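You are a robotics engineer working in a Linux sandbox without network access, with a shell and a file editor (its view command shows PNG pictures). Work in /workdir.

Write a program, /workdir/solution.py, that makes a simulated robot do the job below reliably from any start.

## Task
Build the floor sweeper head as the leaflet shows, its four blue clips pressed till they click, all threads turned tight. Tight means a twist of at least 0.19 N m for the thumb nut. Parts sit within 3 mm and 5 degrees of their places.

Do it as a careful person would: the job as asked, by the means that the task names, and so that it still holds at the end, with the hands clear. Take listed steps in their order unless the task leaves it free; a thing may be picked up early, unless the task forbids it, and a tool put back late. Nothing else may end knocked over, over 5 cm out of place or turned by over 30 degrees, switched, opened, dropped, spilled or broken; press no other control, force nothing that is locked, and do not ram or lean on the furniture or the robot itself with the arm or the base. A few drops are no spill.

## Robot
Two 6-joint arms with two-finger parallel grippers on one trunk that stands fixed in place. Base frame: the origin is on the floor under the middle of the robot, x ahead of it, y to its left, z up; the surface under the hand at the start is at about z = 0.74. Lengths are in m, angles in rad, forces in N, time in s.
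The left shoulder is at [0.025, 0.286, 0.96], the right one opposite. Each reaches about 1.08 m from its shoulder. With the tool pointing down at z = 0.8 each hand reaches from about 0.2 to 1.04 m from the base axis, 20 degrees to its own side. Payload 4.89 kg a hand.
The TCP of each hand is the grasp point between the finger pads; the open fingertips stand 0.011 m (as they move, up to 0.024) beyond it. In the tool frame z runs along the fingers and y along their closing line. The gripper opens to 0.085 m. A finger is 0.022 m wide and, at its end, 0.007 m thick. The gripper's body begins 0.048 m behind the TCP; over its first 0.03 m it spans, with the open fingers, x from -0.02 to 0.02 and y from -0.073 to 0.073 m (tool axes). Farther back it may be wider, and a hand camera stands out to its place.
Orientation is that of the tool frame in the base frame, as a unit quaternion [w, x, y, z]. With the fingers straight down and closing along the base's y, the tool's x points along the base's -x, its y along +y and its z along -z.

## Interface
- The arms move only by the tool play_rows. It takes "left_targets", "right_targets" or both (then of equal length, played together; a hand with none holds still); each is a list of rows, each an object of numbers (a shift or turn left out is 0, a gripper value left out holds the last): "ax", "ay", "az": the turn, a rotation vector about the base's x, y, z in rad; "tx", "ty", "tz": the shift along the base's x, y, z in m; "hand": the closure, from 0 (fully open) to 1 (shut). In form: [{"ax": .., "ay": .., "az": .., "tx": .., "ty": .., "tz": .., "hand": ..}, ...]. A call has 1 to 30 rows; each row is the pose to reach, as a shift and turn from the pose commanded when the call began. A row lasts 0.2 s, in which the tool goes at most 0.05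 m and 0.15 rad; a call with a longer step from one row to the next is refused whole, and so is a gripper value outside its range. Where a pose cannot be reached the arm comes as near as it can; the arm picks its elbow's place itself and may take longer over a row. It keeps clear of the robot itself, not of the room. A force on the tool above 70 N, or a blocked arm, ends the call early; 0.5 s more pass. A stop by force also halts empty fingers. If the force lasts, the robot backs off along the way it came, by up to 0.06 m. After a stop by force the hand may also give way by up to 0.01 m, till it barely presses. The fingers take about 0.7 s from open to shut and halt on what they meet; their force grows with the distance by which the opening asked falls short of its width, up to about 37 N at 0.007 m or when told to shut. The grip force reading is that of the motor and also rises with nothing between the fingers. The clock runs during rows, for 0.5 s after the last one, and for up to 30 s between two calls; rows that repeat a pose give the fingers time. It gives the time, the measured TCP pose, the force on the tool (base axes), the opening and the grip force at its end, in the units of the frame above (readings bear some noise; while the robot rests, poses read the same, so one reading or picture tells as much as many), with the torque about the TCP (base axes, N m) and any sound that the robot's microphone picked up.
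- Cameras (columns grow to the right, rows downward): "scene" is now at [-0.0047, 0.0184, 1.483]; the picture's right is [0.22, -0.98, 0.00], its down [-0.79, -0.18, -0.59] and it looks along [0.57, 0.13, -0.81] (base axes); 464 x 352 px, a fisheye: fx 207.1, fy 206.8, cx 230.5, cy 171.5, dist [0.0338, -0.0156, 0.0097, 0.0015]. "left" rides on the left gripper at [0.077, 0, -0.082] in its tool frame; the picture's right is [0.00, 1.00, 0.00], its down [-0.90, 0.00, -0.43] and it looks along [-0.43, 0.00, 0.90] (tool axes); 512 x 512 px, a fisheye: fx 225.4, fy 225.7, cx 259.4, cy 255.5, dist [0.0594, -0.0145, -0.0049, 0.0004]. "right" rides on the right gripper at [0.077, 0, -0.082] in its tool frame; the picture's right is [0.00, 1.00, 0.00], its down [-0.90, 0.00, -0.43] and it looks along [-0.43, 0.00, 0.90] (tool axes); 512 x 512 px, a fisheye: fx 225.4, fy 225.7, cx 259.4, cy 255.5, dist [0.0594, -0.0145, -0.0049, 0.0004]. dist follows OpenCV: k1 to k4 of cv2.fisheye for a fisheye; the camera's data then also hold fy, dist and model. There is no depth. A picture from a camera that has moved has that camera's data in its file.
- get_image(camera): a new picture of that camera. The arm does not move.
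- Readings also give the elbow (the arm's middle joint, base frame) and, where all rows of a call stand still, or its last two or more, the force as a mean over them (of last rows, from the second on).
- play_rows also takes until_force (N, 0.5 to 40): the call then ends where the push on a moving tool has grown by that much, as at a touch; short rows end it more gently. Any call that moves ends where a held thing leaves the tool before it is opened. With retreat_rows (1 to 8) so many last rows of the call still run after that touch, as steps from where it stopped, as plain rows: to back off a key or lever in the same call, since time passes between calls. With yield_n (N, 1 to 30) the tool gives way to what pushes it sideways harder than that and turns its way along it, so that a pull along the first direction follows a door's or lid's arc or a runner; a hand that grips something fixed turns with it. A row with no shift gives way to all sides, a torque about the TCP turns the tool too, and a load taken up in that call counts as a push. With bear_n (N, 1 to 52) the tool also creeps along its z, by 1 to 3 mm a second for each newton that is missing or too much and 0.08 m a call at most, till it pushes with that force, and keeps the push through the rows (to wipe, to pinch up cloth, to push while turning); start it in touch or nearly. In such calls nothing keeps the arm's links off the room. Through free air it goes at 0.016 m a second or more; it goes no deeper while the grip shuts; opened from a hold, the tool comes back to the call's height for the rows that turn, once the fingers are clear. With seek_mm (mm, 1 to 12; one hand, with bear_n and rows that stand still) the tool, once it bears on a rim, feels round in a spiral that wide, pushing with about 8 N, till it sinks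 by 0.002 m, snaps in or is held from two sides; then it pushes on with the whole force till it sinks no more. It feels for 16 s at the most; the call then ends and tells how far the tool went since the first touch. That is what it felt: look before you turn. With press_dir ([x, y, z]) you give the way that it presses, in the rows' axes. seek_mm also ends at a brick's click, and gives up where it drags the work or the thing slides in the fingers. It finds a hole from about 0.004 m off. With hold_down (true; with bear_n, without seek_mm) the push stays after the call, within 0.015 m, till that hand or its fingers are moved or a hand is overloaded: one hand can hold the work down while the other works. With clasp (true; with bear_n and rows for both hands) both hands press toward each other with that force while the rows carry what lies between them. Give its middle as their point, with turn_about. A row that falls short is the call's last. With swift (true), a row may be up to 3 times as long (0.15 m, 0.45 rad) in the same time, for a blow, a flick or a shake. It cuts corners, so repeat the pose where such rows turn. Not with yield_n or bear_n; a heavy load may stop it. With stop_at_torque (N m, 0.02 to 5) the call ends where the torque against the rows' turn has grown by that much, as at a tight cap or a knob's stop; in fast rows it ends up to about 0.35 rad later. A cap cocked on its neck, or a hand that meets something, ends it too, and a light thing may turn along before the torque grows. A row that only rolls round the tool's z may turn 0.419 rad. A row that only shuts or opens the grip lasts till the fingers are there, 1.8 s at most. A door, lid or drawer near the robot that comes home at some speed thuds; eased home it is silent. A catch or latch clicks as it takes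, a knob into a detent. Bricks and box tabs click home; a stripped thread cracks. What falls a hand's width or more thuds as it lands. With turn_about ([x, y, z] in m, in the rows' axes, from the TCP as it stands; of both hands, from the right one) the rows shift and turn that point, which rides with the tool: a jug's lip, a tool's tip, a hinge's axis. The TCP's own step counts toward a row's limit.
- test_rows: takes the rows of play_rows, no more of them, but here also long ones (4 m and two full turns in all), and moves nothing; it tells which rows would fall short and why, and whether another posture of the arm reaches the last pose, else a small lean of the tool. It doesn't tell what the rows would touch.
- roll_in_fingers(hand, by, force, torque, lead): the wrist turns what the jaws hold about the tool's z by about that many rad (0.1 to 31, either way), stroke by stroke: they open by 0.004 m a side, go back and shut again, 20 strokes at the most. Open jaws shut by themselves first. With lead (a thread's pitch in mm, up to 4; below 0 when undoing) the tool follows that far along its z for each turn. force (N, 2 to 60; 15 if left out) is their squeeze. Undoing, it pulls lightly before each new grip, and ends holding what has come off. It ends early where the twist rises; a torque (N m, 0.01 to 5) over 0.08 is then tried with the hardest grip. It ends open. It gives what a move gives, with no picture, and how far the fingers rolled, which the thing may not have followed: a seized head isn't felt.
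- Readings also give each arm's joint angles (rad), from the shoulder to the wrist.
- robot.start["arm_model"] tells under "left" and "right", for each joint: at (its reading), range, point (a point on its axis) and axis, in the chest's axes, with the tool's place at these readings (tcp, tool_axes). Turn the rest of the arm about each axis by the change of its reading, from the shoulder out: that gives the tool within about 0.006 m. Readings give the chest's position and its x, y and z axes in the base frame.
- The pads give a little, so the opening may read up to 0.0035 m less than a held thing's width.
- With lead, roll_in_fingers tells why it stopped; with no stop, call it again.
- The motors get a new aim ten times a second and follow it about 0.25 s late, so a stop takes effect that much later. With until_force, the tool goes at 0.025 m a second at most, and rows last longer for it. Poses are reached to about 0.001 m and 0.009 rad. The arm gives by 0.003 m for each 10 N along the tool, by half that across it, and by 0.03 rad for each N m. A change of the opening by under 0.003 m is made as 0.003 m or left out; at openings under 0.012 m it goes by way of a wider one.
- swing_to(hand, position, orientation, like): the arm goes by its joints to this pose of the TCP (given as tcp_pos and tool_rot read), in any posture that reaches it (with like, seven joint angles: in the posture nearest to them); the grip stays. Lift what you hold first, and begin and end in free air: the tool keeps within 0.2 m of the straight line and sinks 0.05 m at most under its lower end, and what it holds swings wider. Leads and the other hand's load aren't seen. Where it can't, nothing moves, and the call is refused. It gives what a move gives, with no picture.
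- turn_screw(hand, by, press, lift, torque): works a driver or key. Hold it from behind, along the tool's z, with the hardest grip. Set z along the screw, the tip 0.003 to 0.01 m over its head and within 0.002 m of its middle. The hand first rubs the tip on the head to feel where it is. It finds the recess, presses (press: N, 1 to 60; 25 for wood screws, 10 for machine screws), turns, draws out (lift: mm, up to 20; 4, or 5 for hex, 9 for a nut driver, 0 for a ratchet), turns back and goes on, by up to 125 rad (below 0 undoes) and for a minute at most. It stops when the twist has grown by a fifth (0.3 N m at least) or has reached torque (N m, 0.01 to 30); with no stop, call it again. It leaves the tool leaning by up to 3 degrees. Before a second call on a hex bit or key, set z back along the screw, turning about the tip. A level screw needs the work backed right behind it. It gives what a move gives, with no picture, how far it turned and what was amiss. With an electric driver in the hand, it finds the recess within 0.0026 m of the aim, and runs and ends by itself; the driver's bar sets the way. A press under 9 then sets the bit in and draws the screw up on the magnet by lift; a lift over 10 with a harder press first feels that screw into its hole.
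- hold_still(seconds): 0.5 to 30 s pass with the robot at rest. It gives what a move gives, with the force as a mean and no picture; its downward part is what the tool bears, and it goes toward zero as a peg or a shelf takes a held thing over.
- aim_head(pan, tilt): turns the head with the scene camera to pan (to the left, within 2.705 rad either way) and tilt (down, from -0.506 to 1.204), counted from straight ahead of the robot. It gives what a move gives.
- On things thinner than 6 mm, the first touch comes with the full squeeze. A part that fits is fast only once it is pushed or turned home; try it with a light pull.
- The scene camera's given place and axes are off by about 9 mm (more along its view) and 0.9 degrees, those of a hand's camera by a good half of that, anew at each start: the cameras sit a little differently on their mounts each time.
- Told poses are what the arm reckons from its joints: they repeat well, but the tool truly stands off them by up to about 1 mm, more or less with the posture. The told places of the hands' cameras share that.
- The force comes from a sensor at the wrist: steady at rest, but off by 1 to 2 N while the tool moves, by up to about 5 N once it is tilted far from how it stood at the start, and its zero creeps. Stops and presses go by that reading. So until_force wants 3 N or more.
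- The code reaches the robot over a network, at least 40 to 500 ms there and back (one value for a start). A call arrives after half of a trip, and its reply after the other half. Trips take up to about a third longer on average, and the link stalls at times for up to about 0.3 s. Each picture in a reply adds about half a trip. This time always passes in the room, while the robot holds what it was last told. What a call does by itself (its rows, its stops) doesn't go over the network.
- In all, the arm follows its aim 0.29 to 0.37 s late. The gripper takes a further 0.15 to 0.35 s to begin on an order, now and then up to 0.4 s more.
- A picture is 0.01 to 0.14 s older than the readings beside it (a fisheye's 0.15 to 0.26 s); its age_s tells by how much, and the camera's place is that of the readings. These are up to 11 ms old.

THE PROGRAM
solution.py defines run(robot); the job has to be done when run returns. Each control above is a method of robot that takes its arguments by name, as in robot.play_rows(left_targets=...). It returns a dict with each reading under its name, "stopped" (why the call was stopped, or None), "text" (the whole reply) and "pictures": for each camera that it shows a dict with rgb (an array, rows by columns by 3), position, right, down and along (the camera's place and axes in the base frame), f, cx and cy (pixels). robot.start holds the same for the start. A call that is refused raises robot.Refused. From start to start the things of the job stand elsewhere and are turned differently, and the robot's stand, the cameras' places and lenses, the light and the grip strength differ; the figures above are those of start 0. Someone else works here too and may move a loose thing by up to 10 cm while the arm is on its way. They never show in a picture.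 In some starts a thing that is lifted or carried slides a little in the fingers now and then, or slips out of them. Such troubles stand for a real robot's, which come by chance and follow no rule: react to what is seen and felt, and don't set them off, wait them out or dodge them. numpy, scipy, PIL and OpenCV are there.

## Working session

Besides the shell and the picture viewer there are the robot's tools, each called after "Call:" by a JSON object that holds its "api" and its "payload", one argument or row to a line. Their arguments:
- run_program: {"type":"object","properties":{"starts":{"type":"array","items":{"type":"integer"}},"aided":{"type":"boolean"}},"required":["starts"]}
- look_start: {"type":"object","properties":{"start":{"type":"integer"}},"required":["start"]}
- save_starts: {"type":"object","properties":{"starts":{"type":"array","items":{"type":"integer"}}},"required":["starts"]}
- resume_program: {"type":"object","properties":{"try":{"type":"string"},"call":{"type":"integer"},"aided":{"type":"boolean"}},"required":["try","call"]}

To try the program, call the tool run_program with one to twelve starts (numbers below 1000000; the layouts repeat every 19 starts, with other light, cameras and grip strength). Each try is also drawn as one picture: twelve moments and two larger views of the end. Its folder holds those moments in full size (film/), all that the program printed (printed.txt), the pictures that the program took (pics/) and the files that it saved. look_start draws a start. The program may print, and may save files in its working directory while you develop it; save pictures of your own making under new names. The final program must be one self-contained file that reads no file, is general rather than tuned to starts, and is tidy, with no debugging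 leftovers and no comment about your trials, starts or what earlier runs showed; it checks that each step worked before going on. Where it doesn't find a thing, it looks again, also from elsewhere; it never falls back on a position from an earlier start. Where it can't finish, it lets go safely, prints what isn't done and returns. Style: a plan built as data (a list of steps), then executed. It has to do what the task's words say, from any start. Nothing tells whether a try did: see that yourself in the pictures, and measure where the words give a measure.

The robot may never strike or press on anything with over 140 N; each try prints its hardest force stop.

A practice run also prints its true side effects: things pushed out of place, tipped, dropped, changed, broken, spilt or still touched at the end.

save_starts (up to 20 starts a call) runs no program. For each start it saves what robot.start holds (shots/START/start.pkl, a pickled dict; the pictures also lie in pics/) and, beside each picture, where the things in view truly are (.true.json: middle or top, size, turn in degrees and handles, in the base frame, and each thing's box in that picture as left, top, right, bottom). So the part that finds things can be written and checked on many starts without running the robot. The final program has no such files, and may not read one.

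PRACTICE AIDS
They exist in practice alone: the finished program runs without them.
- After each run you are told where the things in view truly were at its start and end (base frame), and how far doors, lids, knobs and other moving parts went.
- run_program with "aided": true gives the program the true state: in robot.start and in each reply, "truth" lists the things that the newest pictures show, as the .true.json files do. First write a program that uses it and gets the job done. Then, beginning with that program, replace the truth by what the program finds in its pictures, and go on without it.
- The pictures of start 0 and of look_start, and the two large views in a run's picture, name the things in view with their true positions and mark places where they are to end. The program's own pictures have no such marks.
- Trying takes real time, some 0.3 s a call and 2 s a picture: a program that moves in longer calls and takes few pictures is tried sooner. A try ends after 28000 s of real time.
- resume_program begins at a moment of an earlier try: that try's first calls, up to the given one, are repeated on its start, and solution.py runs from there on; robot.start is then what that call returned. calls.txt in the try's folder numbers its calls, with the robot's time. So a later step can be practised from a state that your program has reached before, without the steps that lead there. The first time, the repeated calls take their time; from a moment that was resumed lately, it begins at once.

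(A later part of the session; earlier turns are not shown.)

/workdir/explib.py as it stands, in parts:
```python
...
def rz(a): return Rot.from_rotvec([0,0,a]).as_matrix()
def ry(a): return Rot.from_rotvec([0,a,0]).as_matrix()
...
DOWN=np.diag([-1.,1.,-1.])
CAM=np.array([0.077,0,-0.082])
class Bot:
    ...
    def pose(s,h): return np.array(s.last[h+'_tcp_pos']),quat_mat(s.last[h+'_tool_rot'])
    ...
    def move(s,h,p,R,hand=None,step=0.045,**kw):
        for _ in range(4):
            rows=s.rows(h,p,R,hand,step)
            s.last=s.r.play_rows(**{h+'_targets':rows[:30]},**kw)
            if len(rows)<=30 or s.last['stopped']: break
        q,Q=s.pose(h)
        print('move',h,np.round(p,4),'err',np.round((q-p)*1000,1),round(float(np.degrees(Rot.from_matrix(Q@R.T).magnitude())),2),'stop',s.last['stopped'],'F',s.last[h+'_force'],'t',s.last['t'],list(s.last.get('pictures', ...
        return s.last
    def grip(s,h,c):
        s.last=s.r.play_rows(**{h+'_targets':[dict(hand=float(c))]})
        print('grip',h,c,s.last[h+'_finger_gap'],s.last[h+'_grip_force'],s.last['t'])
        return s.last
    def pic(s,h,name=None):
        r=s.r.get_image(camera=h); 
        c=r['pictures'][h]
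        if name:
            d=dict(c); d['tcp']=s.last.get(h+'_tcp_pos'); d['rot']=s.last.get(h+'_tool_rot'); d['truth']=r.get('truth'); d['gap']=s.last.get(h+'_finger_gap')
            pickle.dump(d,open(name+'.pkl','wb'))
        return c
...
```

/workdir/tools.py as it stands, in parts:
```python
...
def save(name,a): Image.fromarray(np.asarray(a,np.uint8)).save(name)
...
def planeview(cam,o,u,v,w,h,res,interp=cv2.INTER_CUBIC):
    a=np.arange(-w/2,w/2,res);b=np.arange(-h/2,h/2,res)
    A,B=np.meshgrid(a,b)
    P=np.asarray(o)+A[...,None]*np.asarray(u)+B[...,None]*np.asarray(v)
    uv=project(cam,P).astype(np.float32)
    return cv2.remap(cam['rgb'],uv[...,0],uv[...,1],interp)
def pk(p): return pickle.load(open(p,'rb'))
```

View /workdir/tmp/a.png

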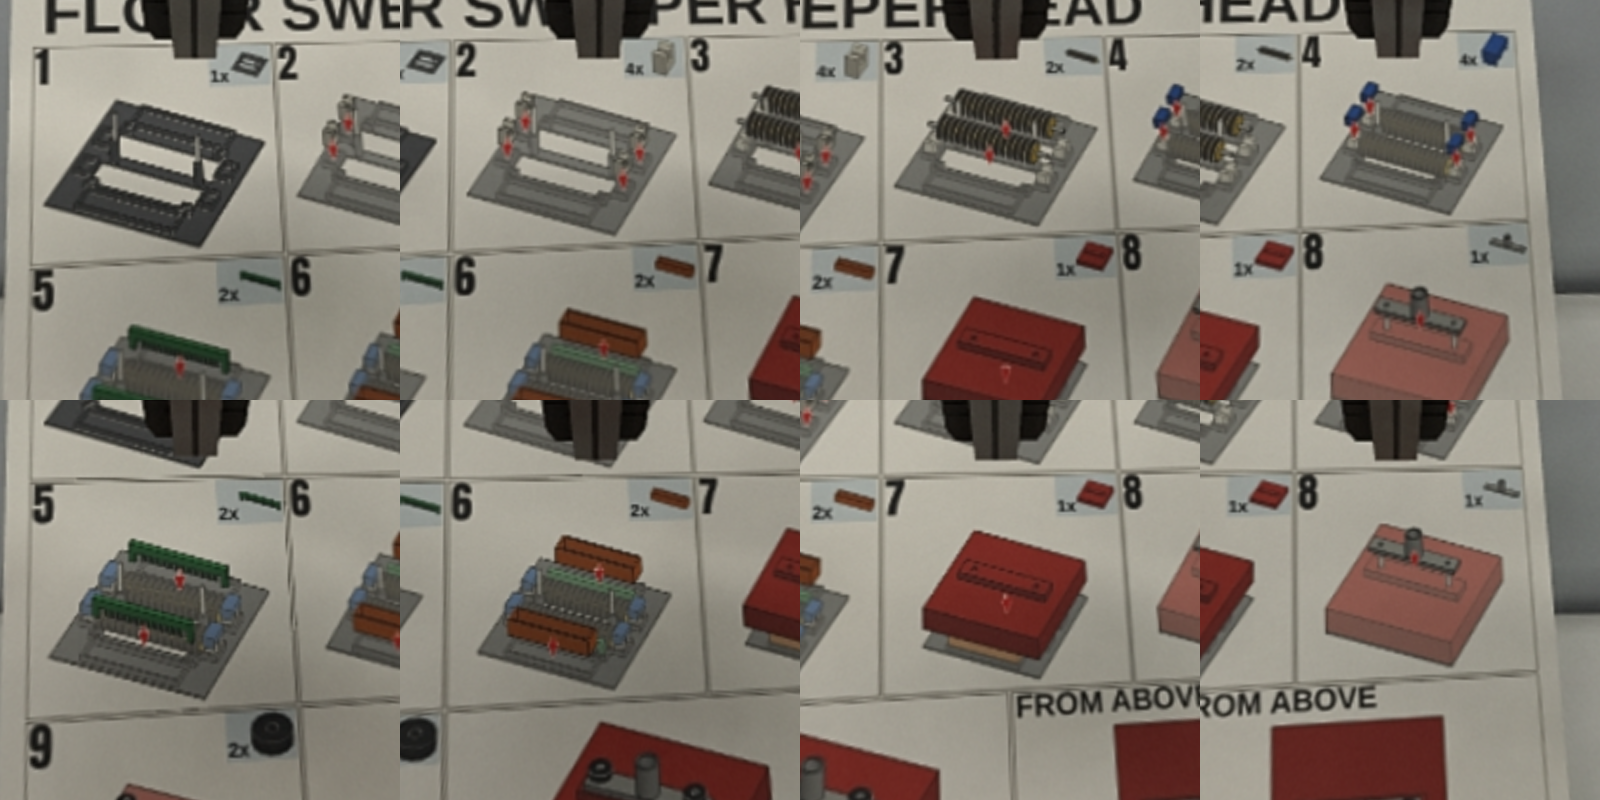

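```bash
cd /workdir; python3 -c "
from tools import *
def flat(n,z,w=0.26,h=0.26,res=0.000325,dx=0.03):
    c=pk(f'runs/002_start17/{n}.pkl')
    o=c['position'].copy();o[2]=z;o[0]+=dx
    im=planeview(c,o,[0,-1,0],[-1,0,0],w,h,res)[:800,:800]
    return (255*(im/255.)**0.65).astype(np.uint8)
save('tmp/a.png',np.vstack([np.hstack([flat('parts_L0',0.755),flat('parts_L1',0.755,dx=0.07)]),np.hstack([flat('parts_L3',0.755),flat('parts_L4',0.755)])]))
save('tmp/b.png',np.vstack([np.hstack([flat('parts_R0',0.755),flat('parts_R3',0.755)]),np.hstack([flat('parts_R4',0.755),flat('parts_L7',0.755)])]))
"
```

```text
(no output)
```

View /workdir/tmp/a.png

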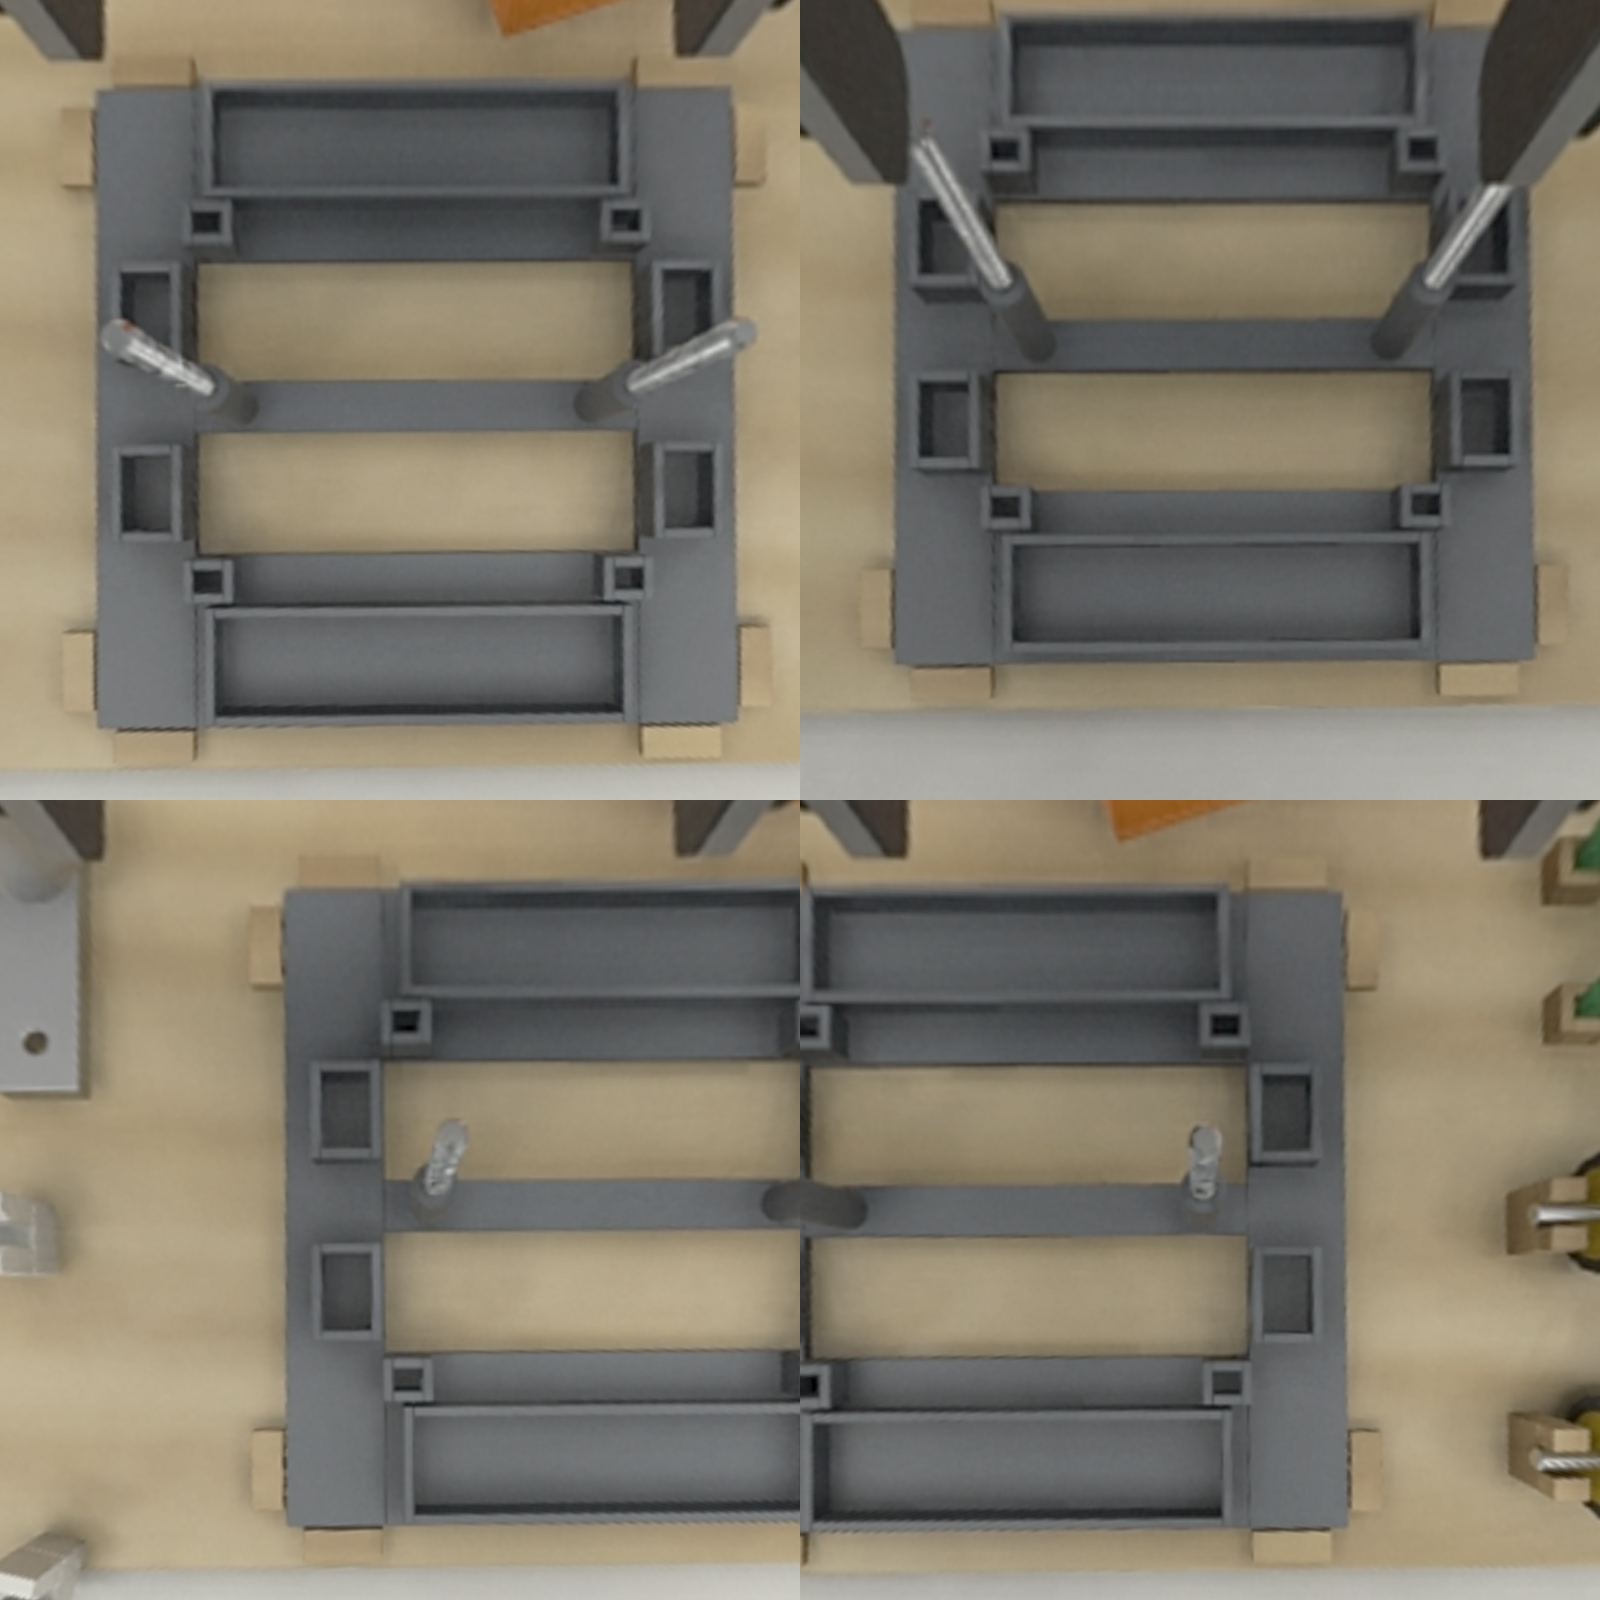

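View /workdir/tmp/b.png

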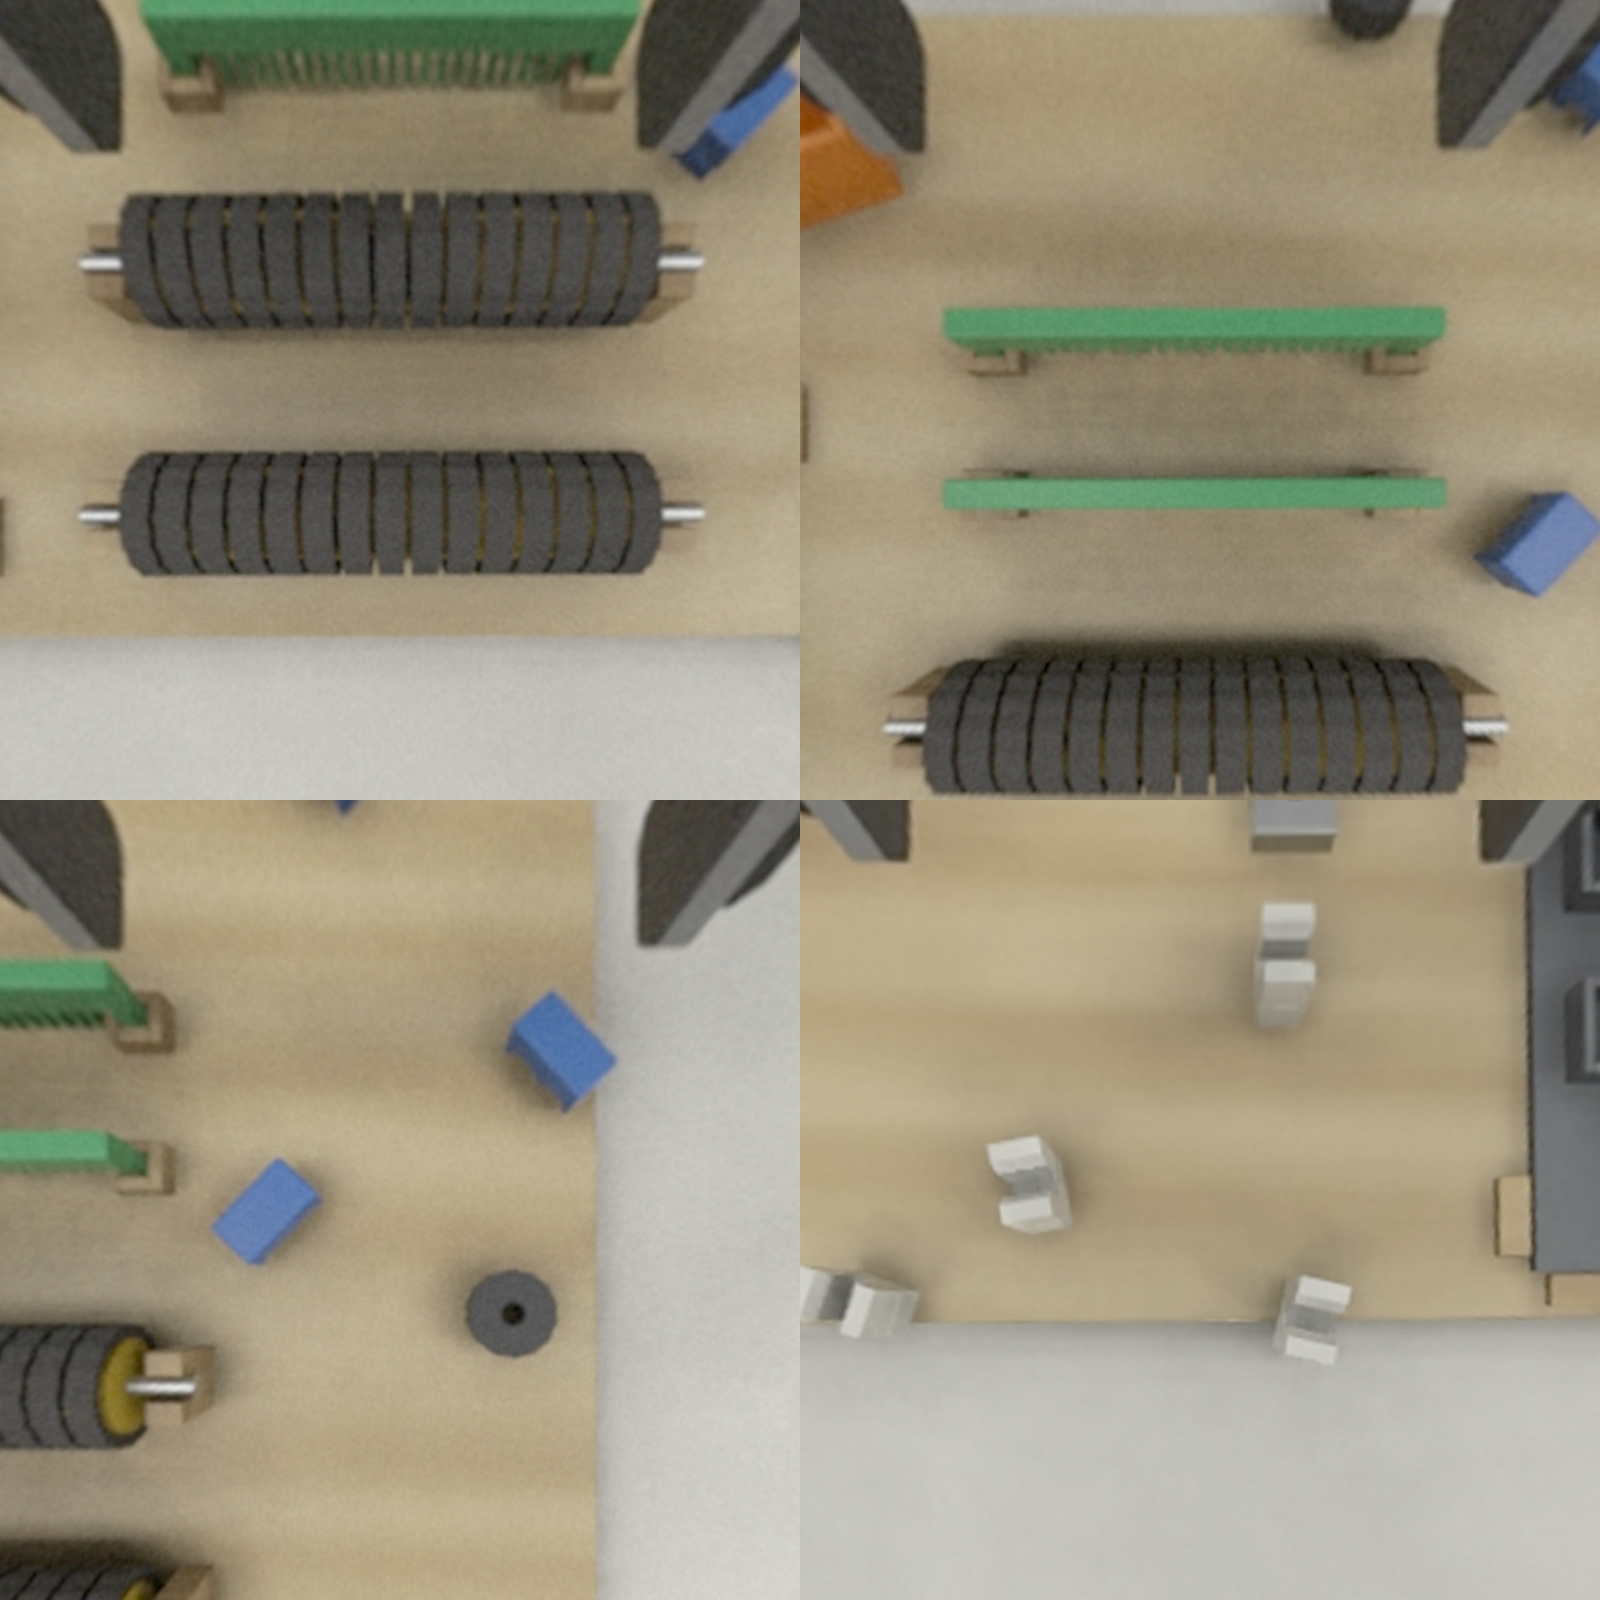

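```bash
cd /workdir
cat > exp2.py <<'EOF'
def orbit(b,h,target,az,el,d,pitch,name):
    az=np.radians(az);el=np.radians(el)
    c=np.array(target)+d*np.array([-np.cos(az)*np.cos(el),-np.sin(az)*np.cos(el),np.sin(el)])
    R=rz(az)@ry(-np.radians(pitch))@DOWN
    p=c-R@CAM
    p0,R0=b.pose(h)
    if np.linalg.norm((p-p0)[:2])>0.01 or np.abs(R-R0).max()>0.2:
        if p0[2]<0.87: b.move(h,[p0[0],p0[1],0.88],R0)
        b.move(h,[p[0],p[1],max(p[2],0.88)],R)
    if p[2]<0.88: b.move(h,p,R)
    b.pic(h,name)
def run(robot):
    b=Bot(robot)
    b.move('right',[0.45,-0.6,1.1],DOWN)
    C=[0.576,0.094,0.755]
    for i,(az,el,d,pt) in enumerate([(0,80,0.2,0),(45,70,0.22,0),(90,75,0.2,0),(135,70,0.22,-10),(90,45,0.2,30),(0,45,0.2,30),(0,30,0.24,45),(-45,45,0.2,30),(-90,35,0.22,40),(-90,80,0.2,0),(-135,70,0.22,0),(0,80,0.32,-15)]):
        orbit(b,'left',C,az,el,d,pt,f'ch_{i}')
    b.move('left',[0.55,0.27,0.9],DOWN)
    for nm,t,azs,el,d in [('block',[0.467,0.267,0.763],[-14,-59,-104],35,0.09),('block',[0.467,0.267,0.763],[-14],80,0.13),
                    ('bracket',[0.686,0.269,0.77],[0,-90],45,0.14),('hood',[0.729,0.481,0.79],[13,58,103],35,0.22),('hood',[0.729,0.481,0.79],[13],80,0.19),
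                    ('box',[0.746,0.134,0.764],[0,-45,-90],65,0.17)]:
        for az in azs:
            orbit(b,'left',t,az,el,d,40 if el<50 else 0,f'{nm}_{az}_{el}')
    b.move('left',[0.55,0.0,0.92],DOWN)
    for nm,t,azs,el,d in [('clip',[0.471,-0.303,0.758],[52,7,-38],35,0.09),('nut',[0.596,-0.316,0.757],[0,-45],45,0.11),
                    ('roller',[0.506,-0.141,0.77],[0,-30],30,0.13),('comb',[0.641,-0.141,0.765],[0,-45],45,0.11)]:
        for az in azs:
            orbit(b,'left',t,az,el,d,40 if el<50 else 0,f'{nm}_{az}_{el}')
    b.move('left',[0.35,0.1,0.95],DOWN)
    for c in (0,0.2,0.4,0.5,0.6,0.7,0.8,0.9,1.0):
        b.grip('left',c); b.pic('left',f'fing_{c}')
EOF
cat explib.py exp2.py > solution.py
```

```text
(no output)
```

Call:
{"api": "run_program", "payload": {
  "starts": [17],
  "aided": true
}}

```text
start 17: the program ran to its end; ended at 165 s after 141 calls; force stops 0; side effects: none; picture: runs/003_start17/film.png
truly, at the start (base frame, m): bearing block middle [0.571, 0.274, 0.763], turned -89.0 degrees; bearing block middle [0.467, 0.267, 0.763], turned -104.0 degrees; bearing block middle [0.506, 0.348, 0.763], turned -80.0 degrees; bearing block middle [0.473, 0.4, 0.763], turned -19.0 degrees; brush roller middle [0.506, -0.141, 0.77], turned -90.0 degrees; roller comb middle [0.641, -0.141, 0.765], turned -90.0 degrees; dust box middle [0.746, 0.134, 0.764], turned -90.0 degrees; brush roller middle [0.576, -0.141, 0.77], turned -90.0 degrees; roller comb middle [0.686, -0.141, 0.765], turned -90.0 degrees; dust box middle [0.731, 0.013, 0.764], turned 109.0 degrees; sweeper hood middle [0.729, 0.481, 0.777], turned 103.0 degrees; pole bracket middle [0.686, 0.269, 0.774], turned 0.0 degrees; bearing clip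 middle [0.471, -0.303, 0.758], turned 52.0 degrees; bearing clip middle [0.674, -0.331, 0.758], turned 132.0 degrees; bearing clip middle [0.626, -0.244, 0.758], turned 46.0 degrees; bearing clip middle [0.769, -0.259, 0.758], turned 139.0 degrees
truly, at the end (base frame, m): bearing block middle [0.571, 0.274, 0.763], turned -89.0 degrees; bearing block middle [0.467, 0.267, 0.763], turned -104.0 degrees; bearing block middle [0.506, 0.348, 0.763], turned -80.0 degrees; bearing block middle [0.473, 0.4, 0.763], turned -19.0 degrees; brush roller middle [0.506, -0.141, 0.77], turned -90.0 degrees; roller comb middle [0.641, -0.141, 0.765], turned -90.0 degrees; dust box middle [0.746, 0.134, 0.764], turned -90.0 degrees; brush roller middle [0.576, -0.141, 0.77], turned -90.0 degrees; roller comb middle [0.686, -0.141, 0.765], turned -90.0 degrees; dust box middle [0.731, 0.013, 0.764], turned 109.0 degrees; sweeper hood middle [0.729, 0.481, 0.777], turned 103.0 degrees; pole bracket middle [0.686, 0.269, 0.774], turned 0.0 degrees; bearing clip middle [0.471, -0.303, 0.758], turned 52.0 degrees; bearing clip middle [0.674, -0.331, 0.758], turned 132.0 degrees; bearing clip middle [0.626, -0.244, 0.758], turned 46.0 degrees; bearing clip middle [0.769, -0.259, 0.758], turned 139.0 degrees
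.7, 1.1, 0.1] t 115.8 []
move left [ 0.5096 -0.2983  0.88  ] err [0.1 0.  0. ] 0.16 stop None F [1.2, 1.0, -0.2] t 117.2 []
move left [ 0.5009 -0.3264  0.88  ] err [-0.5 -0.1  0.8] 0.42 stop None F [0.9, 0.0, -0.6] t 119.2 []
move left [ 0.5009 -0.3264  0.7963] err [-0.  -0.  -0.6] 0.42 stop None F [0.8, 0.4, 0.1] t 120.4 []
move left [ 0.5009 -0.3264  0.88  ] err [0.  0.1 0. ] 0.15 stop None F [1.5, 0.0, 0.3] t 121.8 []
move left [ 0.6299 -0.316   0.88  ] err [0.1 0.4 0.2] 0.28 stop None F [-0.2, 0.5, 0.0] t 123.8 []
move left [ 0.6299 -0.316   0.8215] err [-0.1 -0.8  0. ] 0.52 stop None F [0.5, 0.8, 0.8] t 125.0 []
move left [ 0.6298 -0.3168  0.88  ] err [ 0.3  0.1 -0.2] 0.04 stop None F [0.5, 0.2, -0.5] t 126.4 []
move left [ 0.62 -0.34  0.88] err [-0.3  0.4  0. ] 0.29 stop None F [0.7, -0.2, 0.4] t 128.5 []
move left [ 0.62   -0.34    0.8215] err [0.  0.3 0.1] 0.17 stop None F [0.8, 0.4, 0.4] t 129.7 []
move left [ 0.62   -0.3397  0.88  ] err [ 0.2  0.  -0.7] 0.2 stop None F [0.8, -0.2, -0.8] t 131.1 []
move left [ 0.5051 -0.141   0.88  ] err [-0.  -0.5  1.2] 0.35 stop None F [0.8, 0.8, -0.3] t 133.1 []
move left [ 0.5051 -0.141   0.8217] err [-0.1  0.2 -0.6] 0.26 stop None F [0.8, -0.1, 0.4] t 134.2 []
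move left [ 0.505  -0.1408  0.88  ] err [-0.1  0.2 -0.3] 0.11 stop None F [0.9, 0.3, -0.6] t 135.6 []
move left [ 0.5052 -0.1406  0.88  ] err [ 0.2 -0.7  0.3] 0.42 stop None F [0.3, -0.4, 0.5] t 137.2 []
move left [ 0.5052 -0.1406  0.8217] err [0.2 0.4 0.1] 0.45 stop None F [0.5, -0.9, 0.4] t 138.4 []
move left [ 0.5054 -0.1402  0.88  ] err [-0.1 -0.2 -0.5] 0.15 stop None F [1.1, -0.6, 0.4] t 139.8 []
move left [ 0.6749 -0.141   0.88  ] err [-0.2 -0.4 -0.9] 0.35 stop None F [0.6, 0.5, 0.5] t 142.2 []
move left [ 0.6749 -0.141   0.8295] err [-0.2  0.8  0.1] 0.18 stop None F [0.9, 1.0, 0.9] t 143.4 []
move left [ 0.6747 -0.1402  0.88  ] err [0.  0.1 0.3] 0.16 stop None F [0.8, 0.4, 0.4] t 144.8 []
move left [ 0.665 -0.165  0.88 ] err [ 0.  -0.   0.7] 0.18 stop None F [0.7, 0.0, 0.4] t 146.8 []
move left [ 0.665  -0.165   0.8295] err [ 0.  -0.6 -0.4] 0.29 stop None F [0.8, -1.1, 0.8] t 148.0 []
move left [0.35 0.1  0.95] err [-0.2  0.4 -0.5] 0.49 stop None F [0.9, -0.8, 0.4] t 151.1 []
grip left 0 0.0851 0.0 152.1
grip left 0.2 0.0684 0.1 153.8
grip left 0.4 0.0513 0.0 155.5
grip left 0.5 0.0425 0.1 156.9
grip left 0.6 0.0343 0.1 158.5
grip left 0.7 0.0253 0.1 160.1
grip left 0.8 0.0172 0.1 161.7
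grip left 0.9 0.0088 0.0 163.4
grip left 1.0 0.0 28.7 165.0
```

```bash
cd /workdir; ls runs/003_start17/*.pkl | xargs -n1 basename | tr '\n' ' '; cat >> tools.py <<'EOF'
def virt(cam,target,w,n=400,gamma=0.7):
    """pinhole view aimed at target, w metres wide there, upright"""
    d=np.asarray(target)-cam['position'];d=d/np.linalg.norm(d)
    u=np.cross(d,[0,0,1.]); 
    if np.linalg.norm(u)<0.25: u=-cam['right']-d*(-cam['right']@d)
    u/=np.linalg.norm(u);v=np.cross(d,u)
    im=planeview(cam,target,u,v,w,w,w/n)[:n,:n]
    return (255*(im/255.)**gamma).astype(np.uint8)
def grid(ims,c):
    ims=list(ims)
    while len(ims)%c: ims.append(np.zeros_like(ims[0]))
    return np.vstack([np.hstack(ims[i:i+c]) for i in range(0,len(ims),c)])
EOF
python3 -c "
from tools import *
D='runs/003_start17/'
L=[('block_-14_35',[0.467,0.267,0.763],0.05),('block_-59_35',[0.467,0.267,0.763],0.05),('block_-104_35',[0.467,0.267,0.763],0.05),('block_-14_80',[0.467,0.267,0.763],0.05),
('clip_52_35',[0.471,-0.303,0.758],0.05),('clip_7_35',[0.471,-0.303,0.758],0.05),('clip_-38_35',[0.471,-0.303,0.758],0.05),('nut_0_45',[0.596,-0.316,0.757],0.05),
('comb_0_45',[0.641,-0.10,0.765],0.07),('comb_-45_45',[0.641,-0.10,0.765],0.07),('roller_0_30',[0.506,-0.07,0.765],0.07),('roller_-30_30',[0.506,-0.07,0.765],0.07)]
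save('tmp/a.png',grid([virt(pk(D+n+'.pkl'),t,w) for n,t,w in L],4))
L=[('bracket_0_45',[0.686,0.269,0.77],0.16),('bracket_-90_45',[0.686,0.269,0.77],0.16),('box_-45_65',[0.746,0.134,0.764],0.15),
('hood_13_35',[0.729,0.481,0.78],0.32),('hood_58_35',[0.729,0.481,0.78],0.32),('hood_13_80',[0.729,0.481,0.79],0.28)]
save('tmp/b.png',grid([virt(pk(D+n+'.pkl'),t,w,520) for n,t,w in L],3))
"
```

```text
block_-104_35.pkl block_-14_35.pkl block_-14_80.pkl block_-59_35.pkl box_-45_65.pkl box_-90_65.pkl box_0_65.pkl bracket_-90_45.pkl bracket_0_45.pkl ch_0.pkl ch_1.pkl ch_10.pkl ch_11.pkl ch_2.pkl ch_3.pkl ch_4.pkl ch_5.pkl ch_6.pkl ch_7.pkl ch_8.pkl ch_9.pkl clip_-38_35.pkl clip_52_35.pkl clip_7_35.pkl comb_-45_45.pkl comb_0_45.pkl fing_0.2.pkl fing_0.4.pkl fing_0.5.pkl fing_0.6.pkl fing_0.7.pkl fing_0.8.pkl fing_0.9.pkl fing_0.pkl fing_1.0.pkl hood_103_35.pkl hood_13_35.pkl hood_13_80.pkl hood_58_35.pkl nut_-45_45.pkl nut_0_45.pkl roller_-30_30.pkl roller_0_30.pkl 
```

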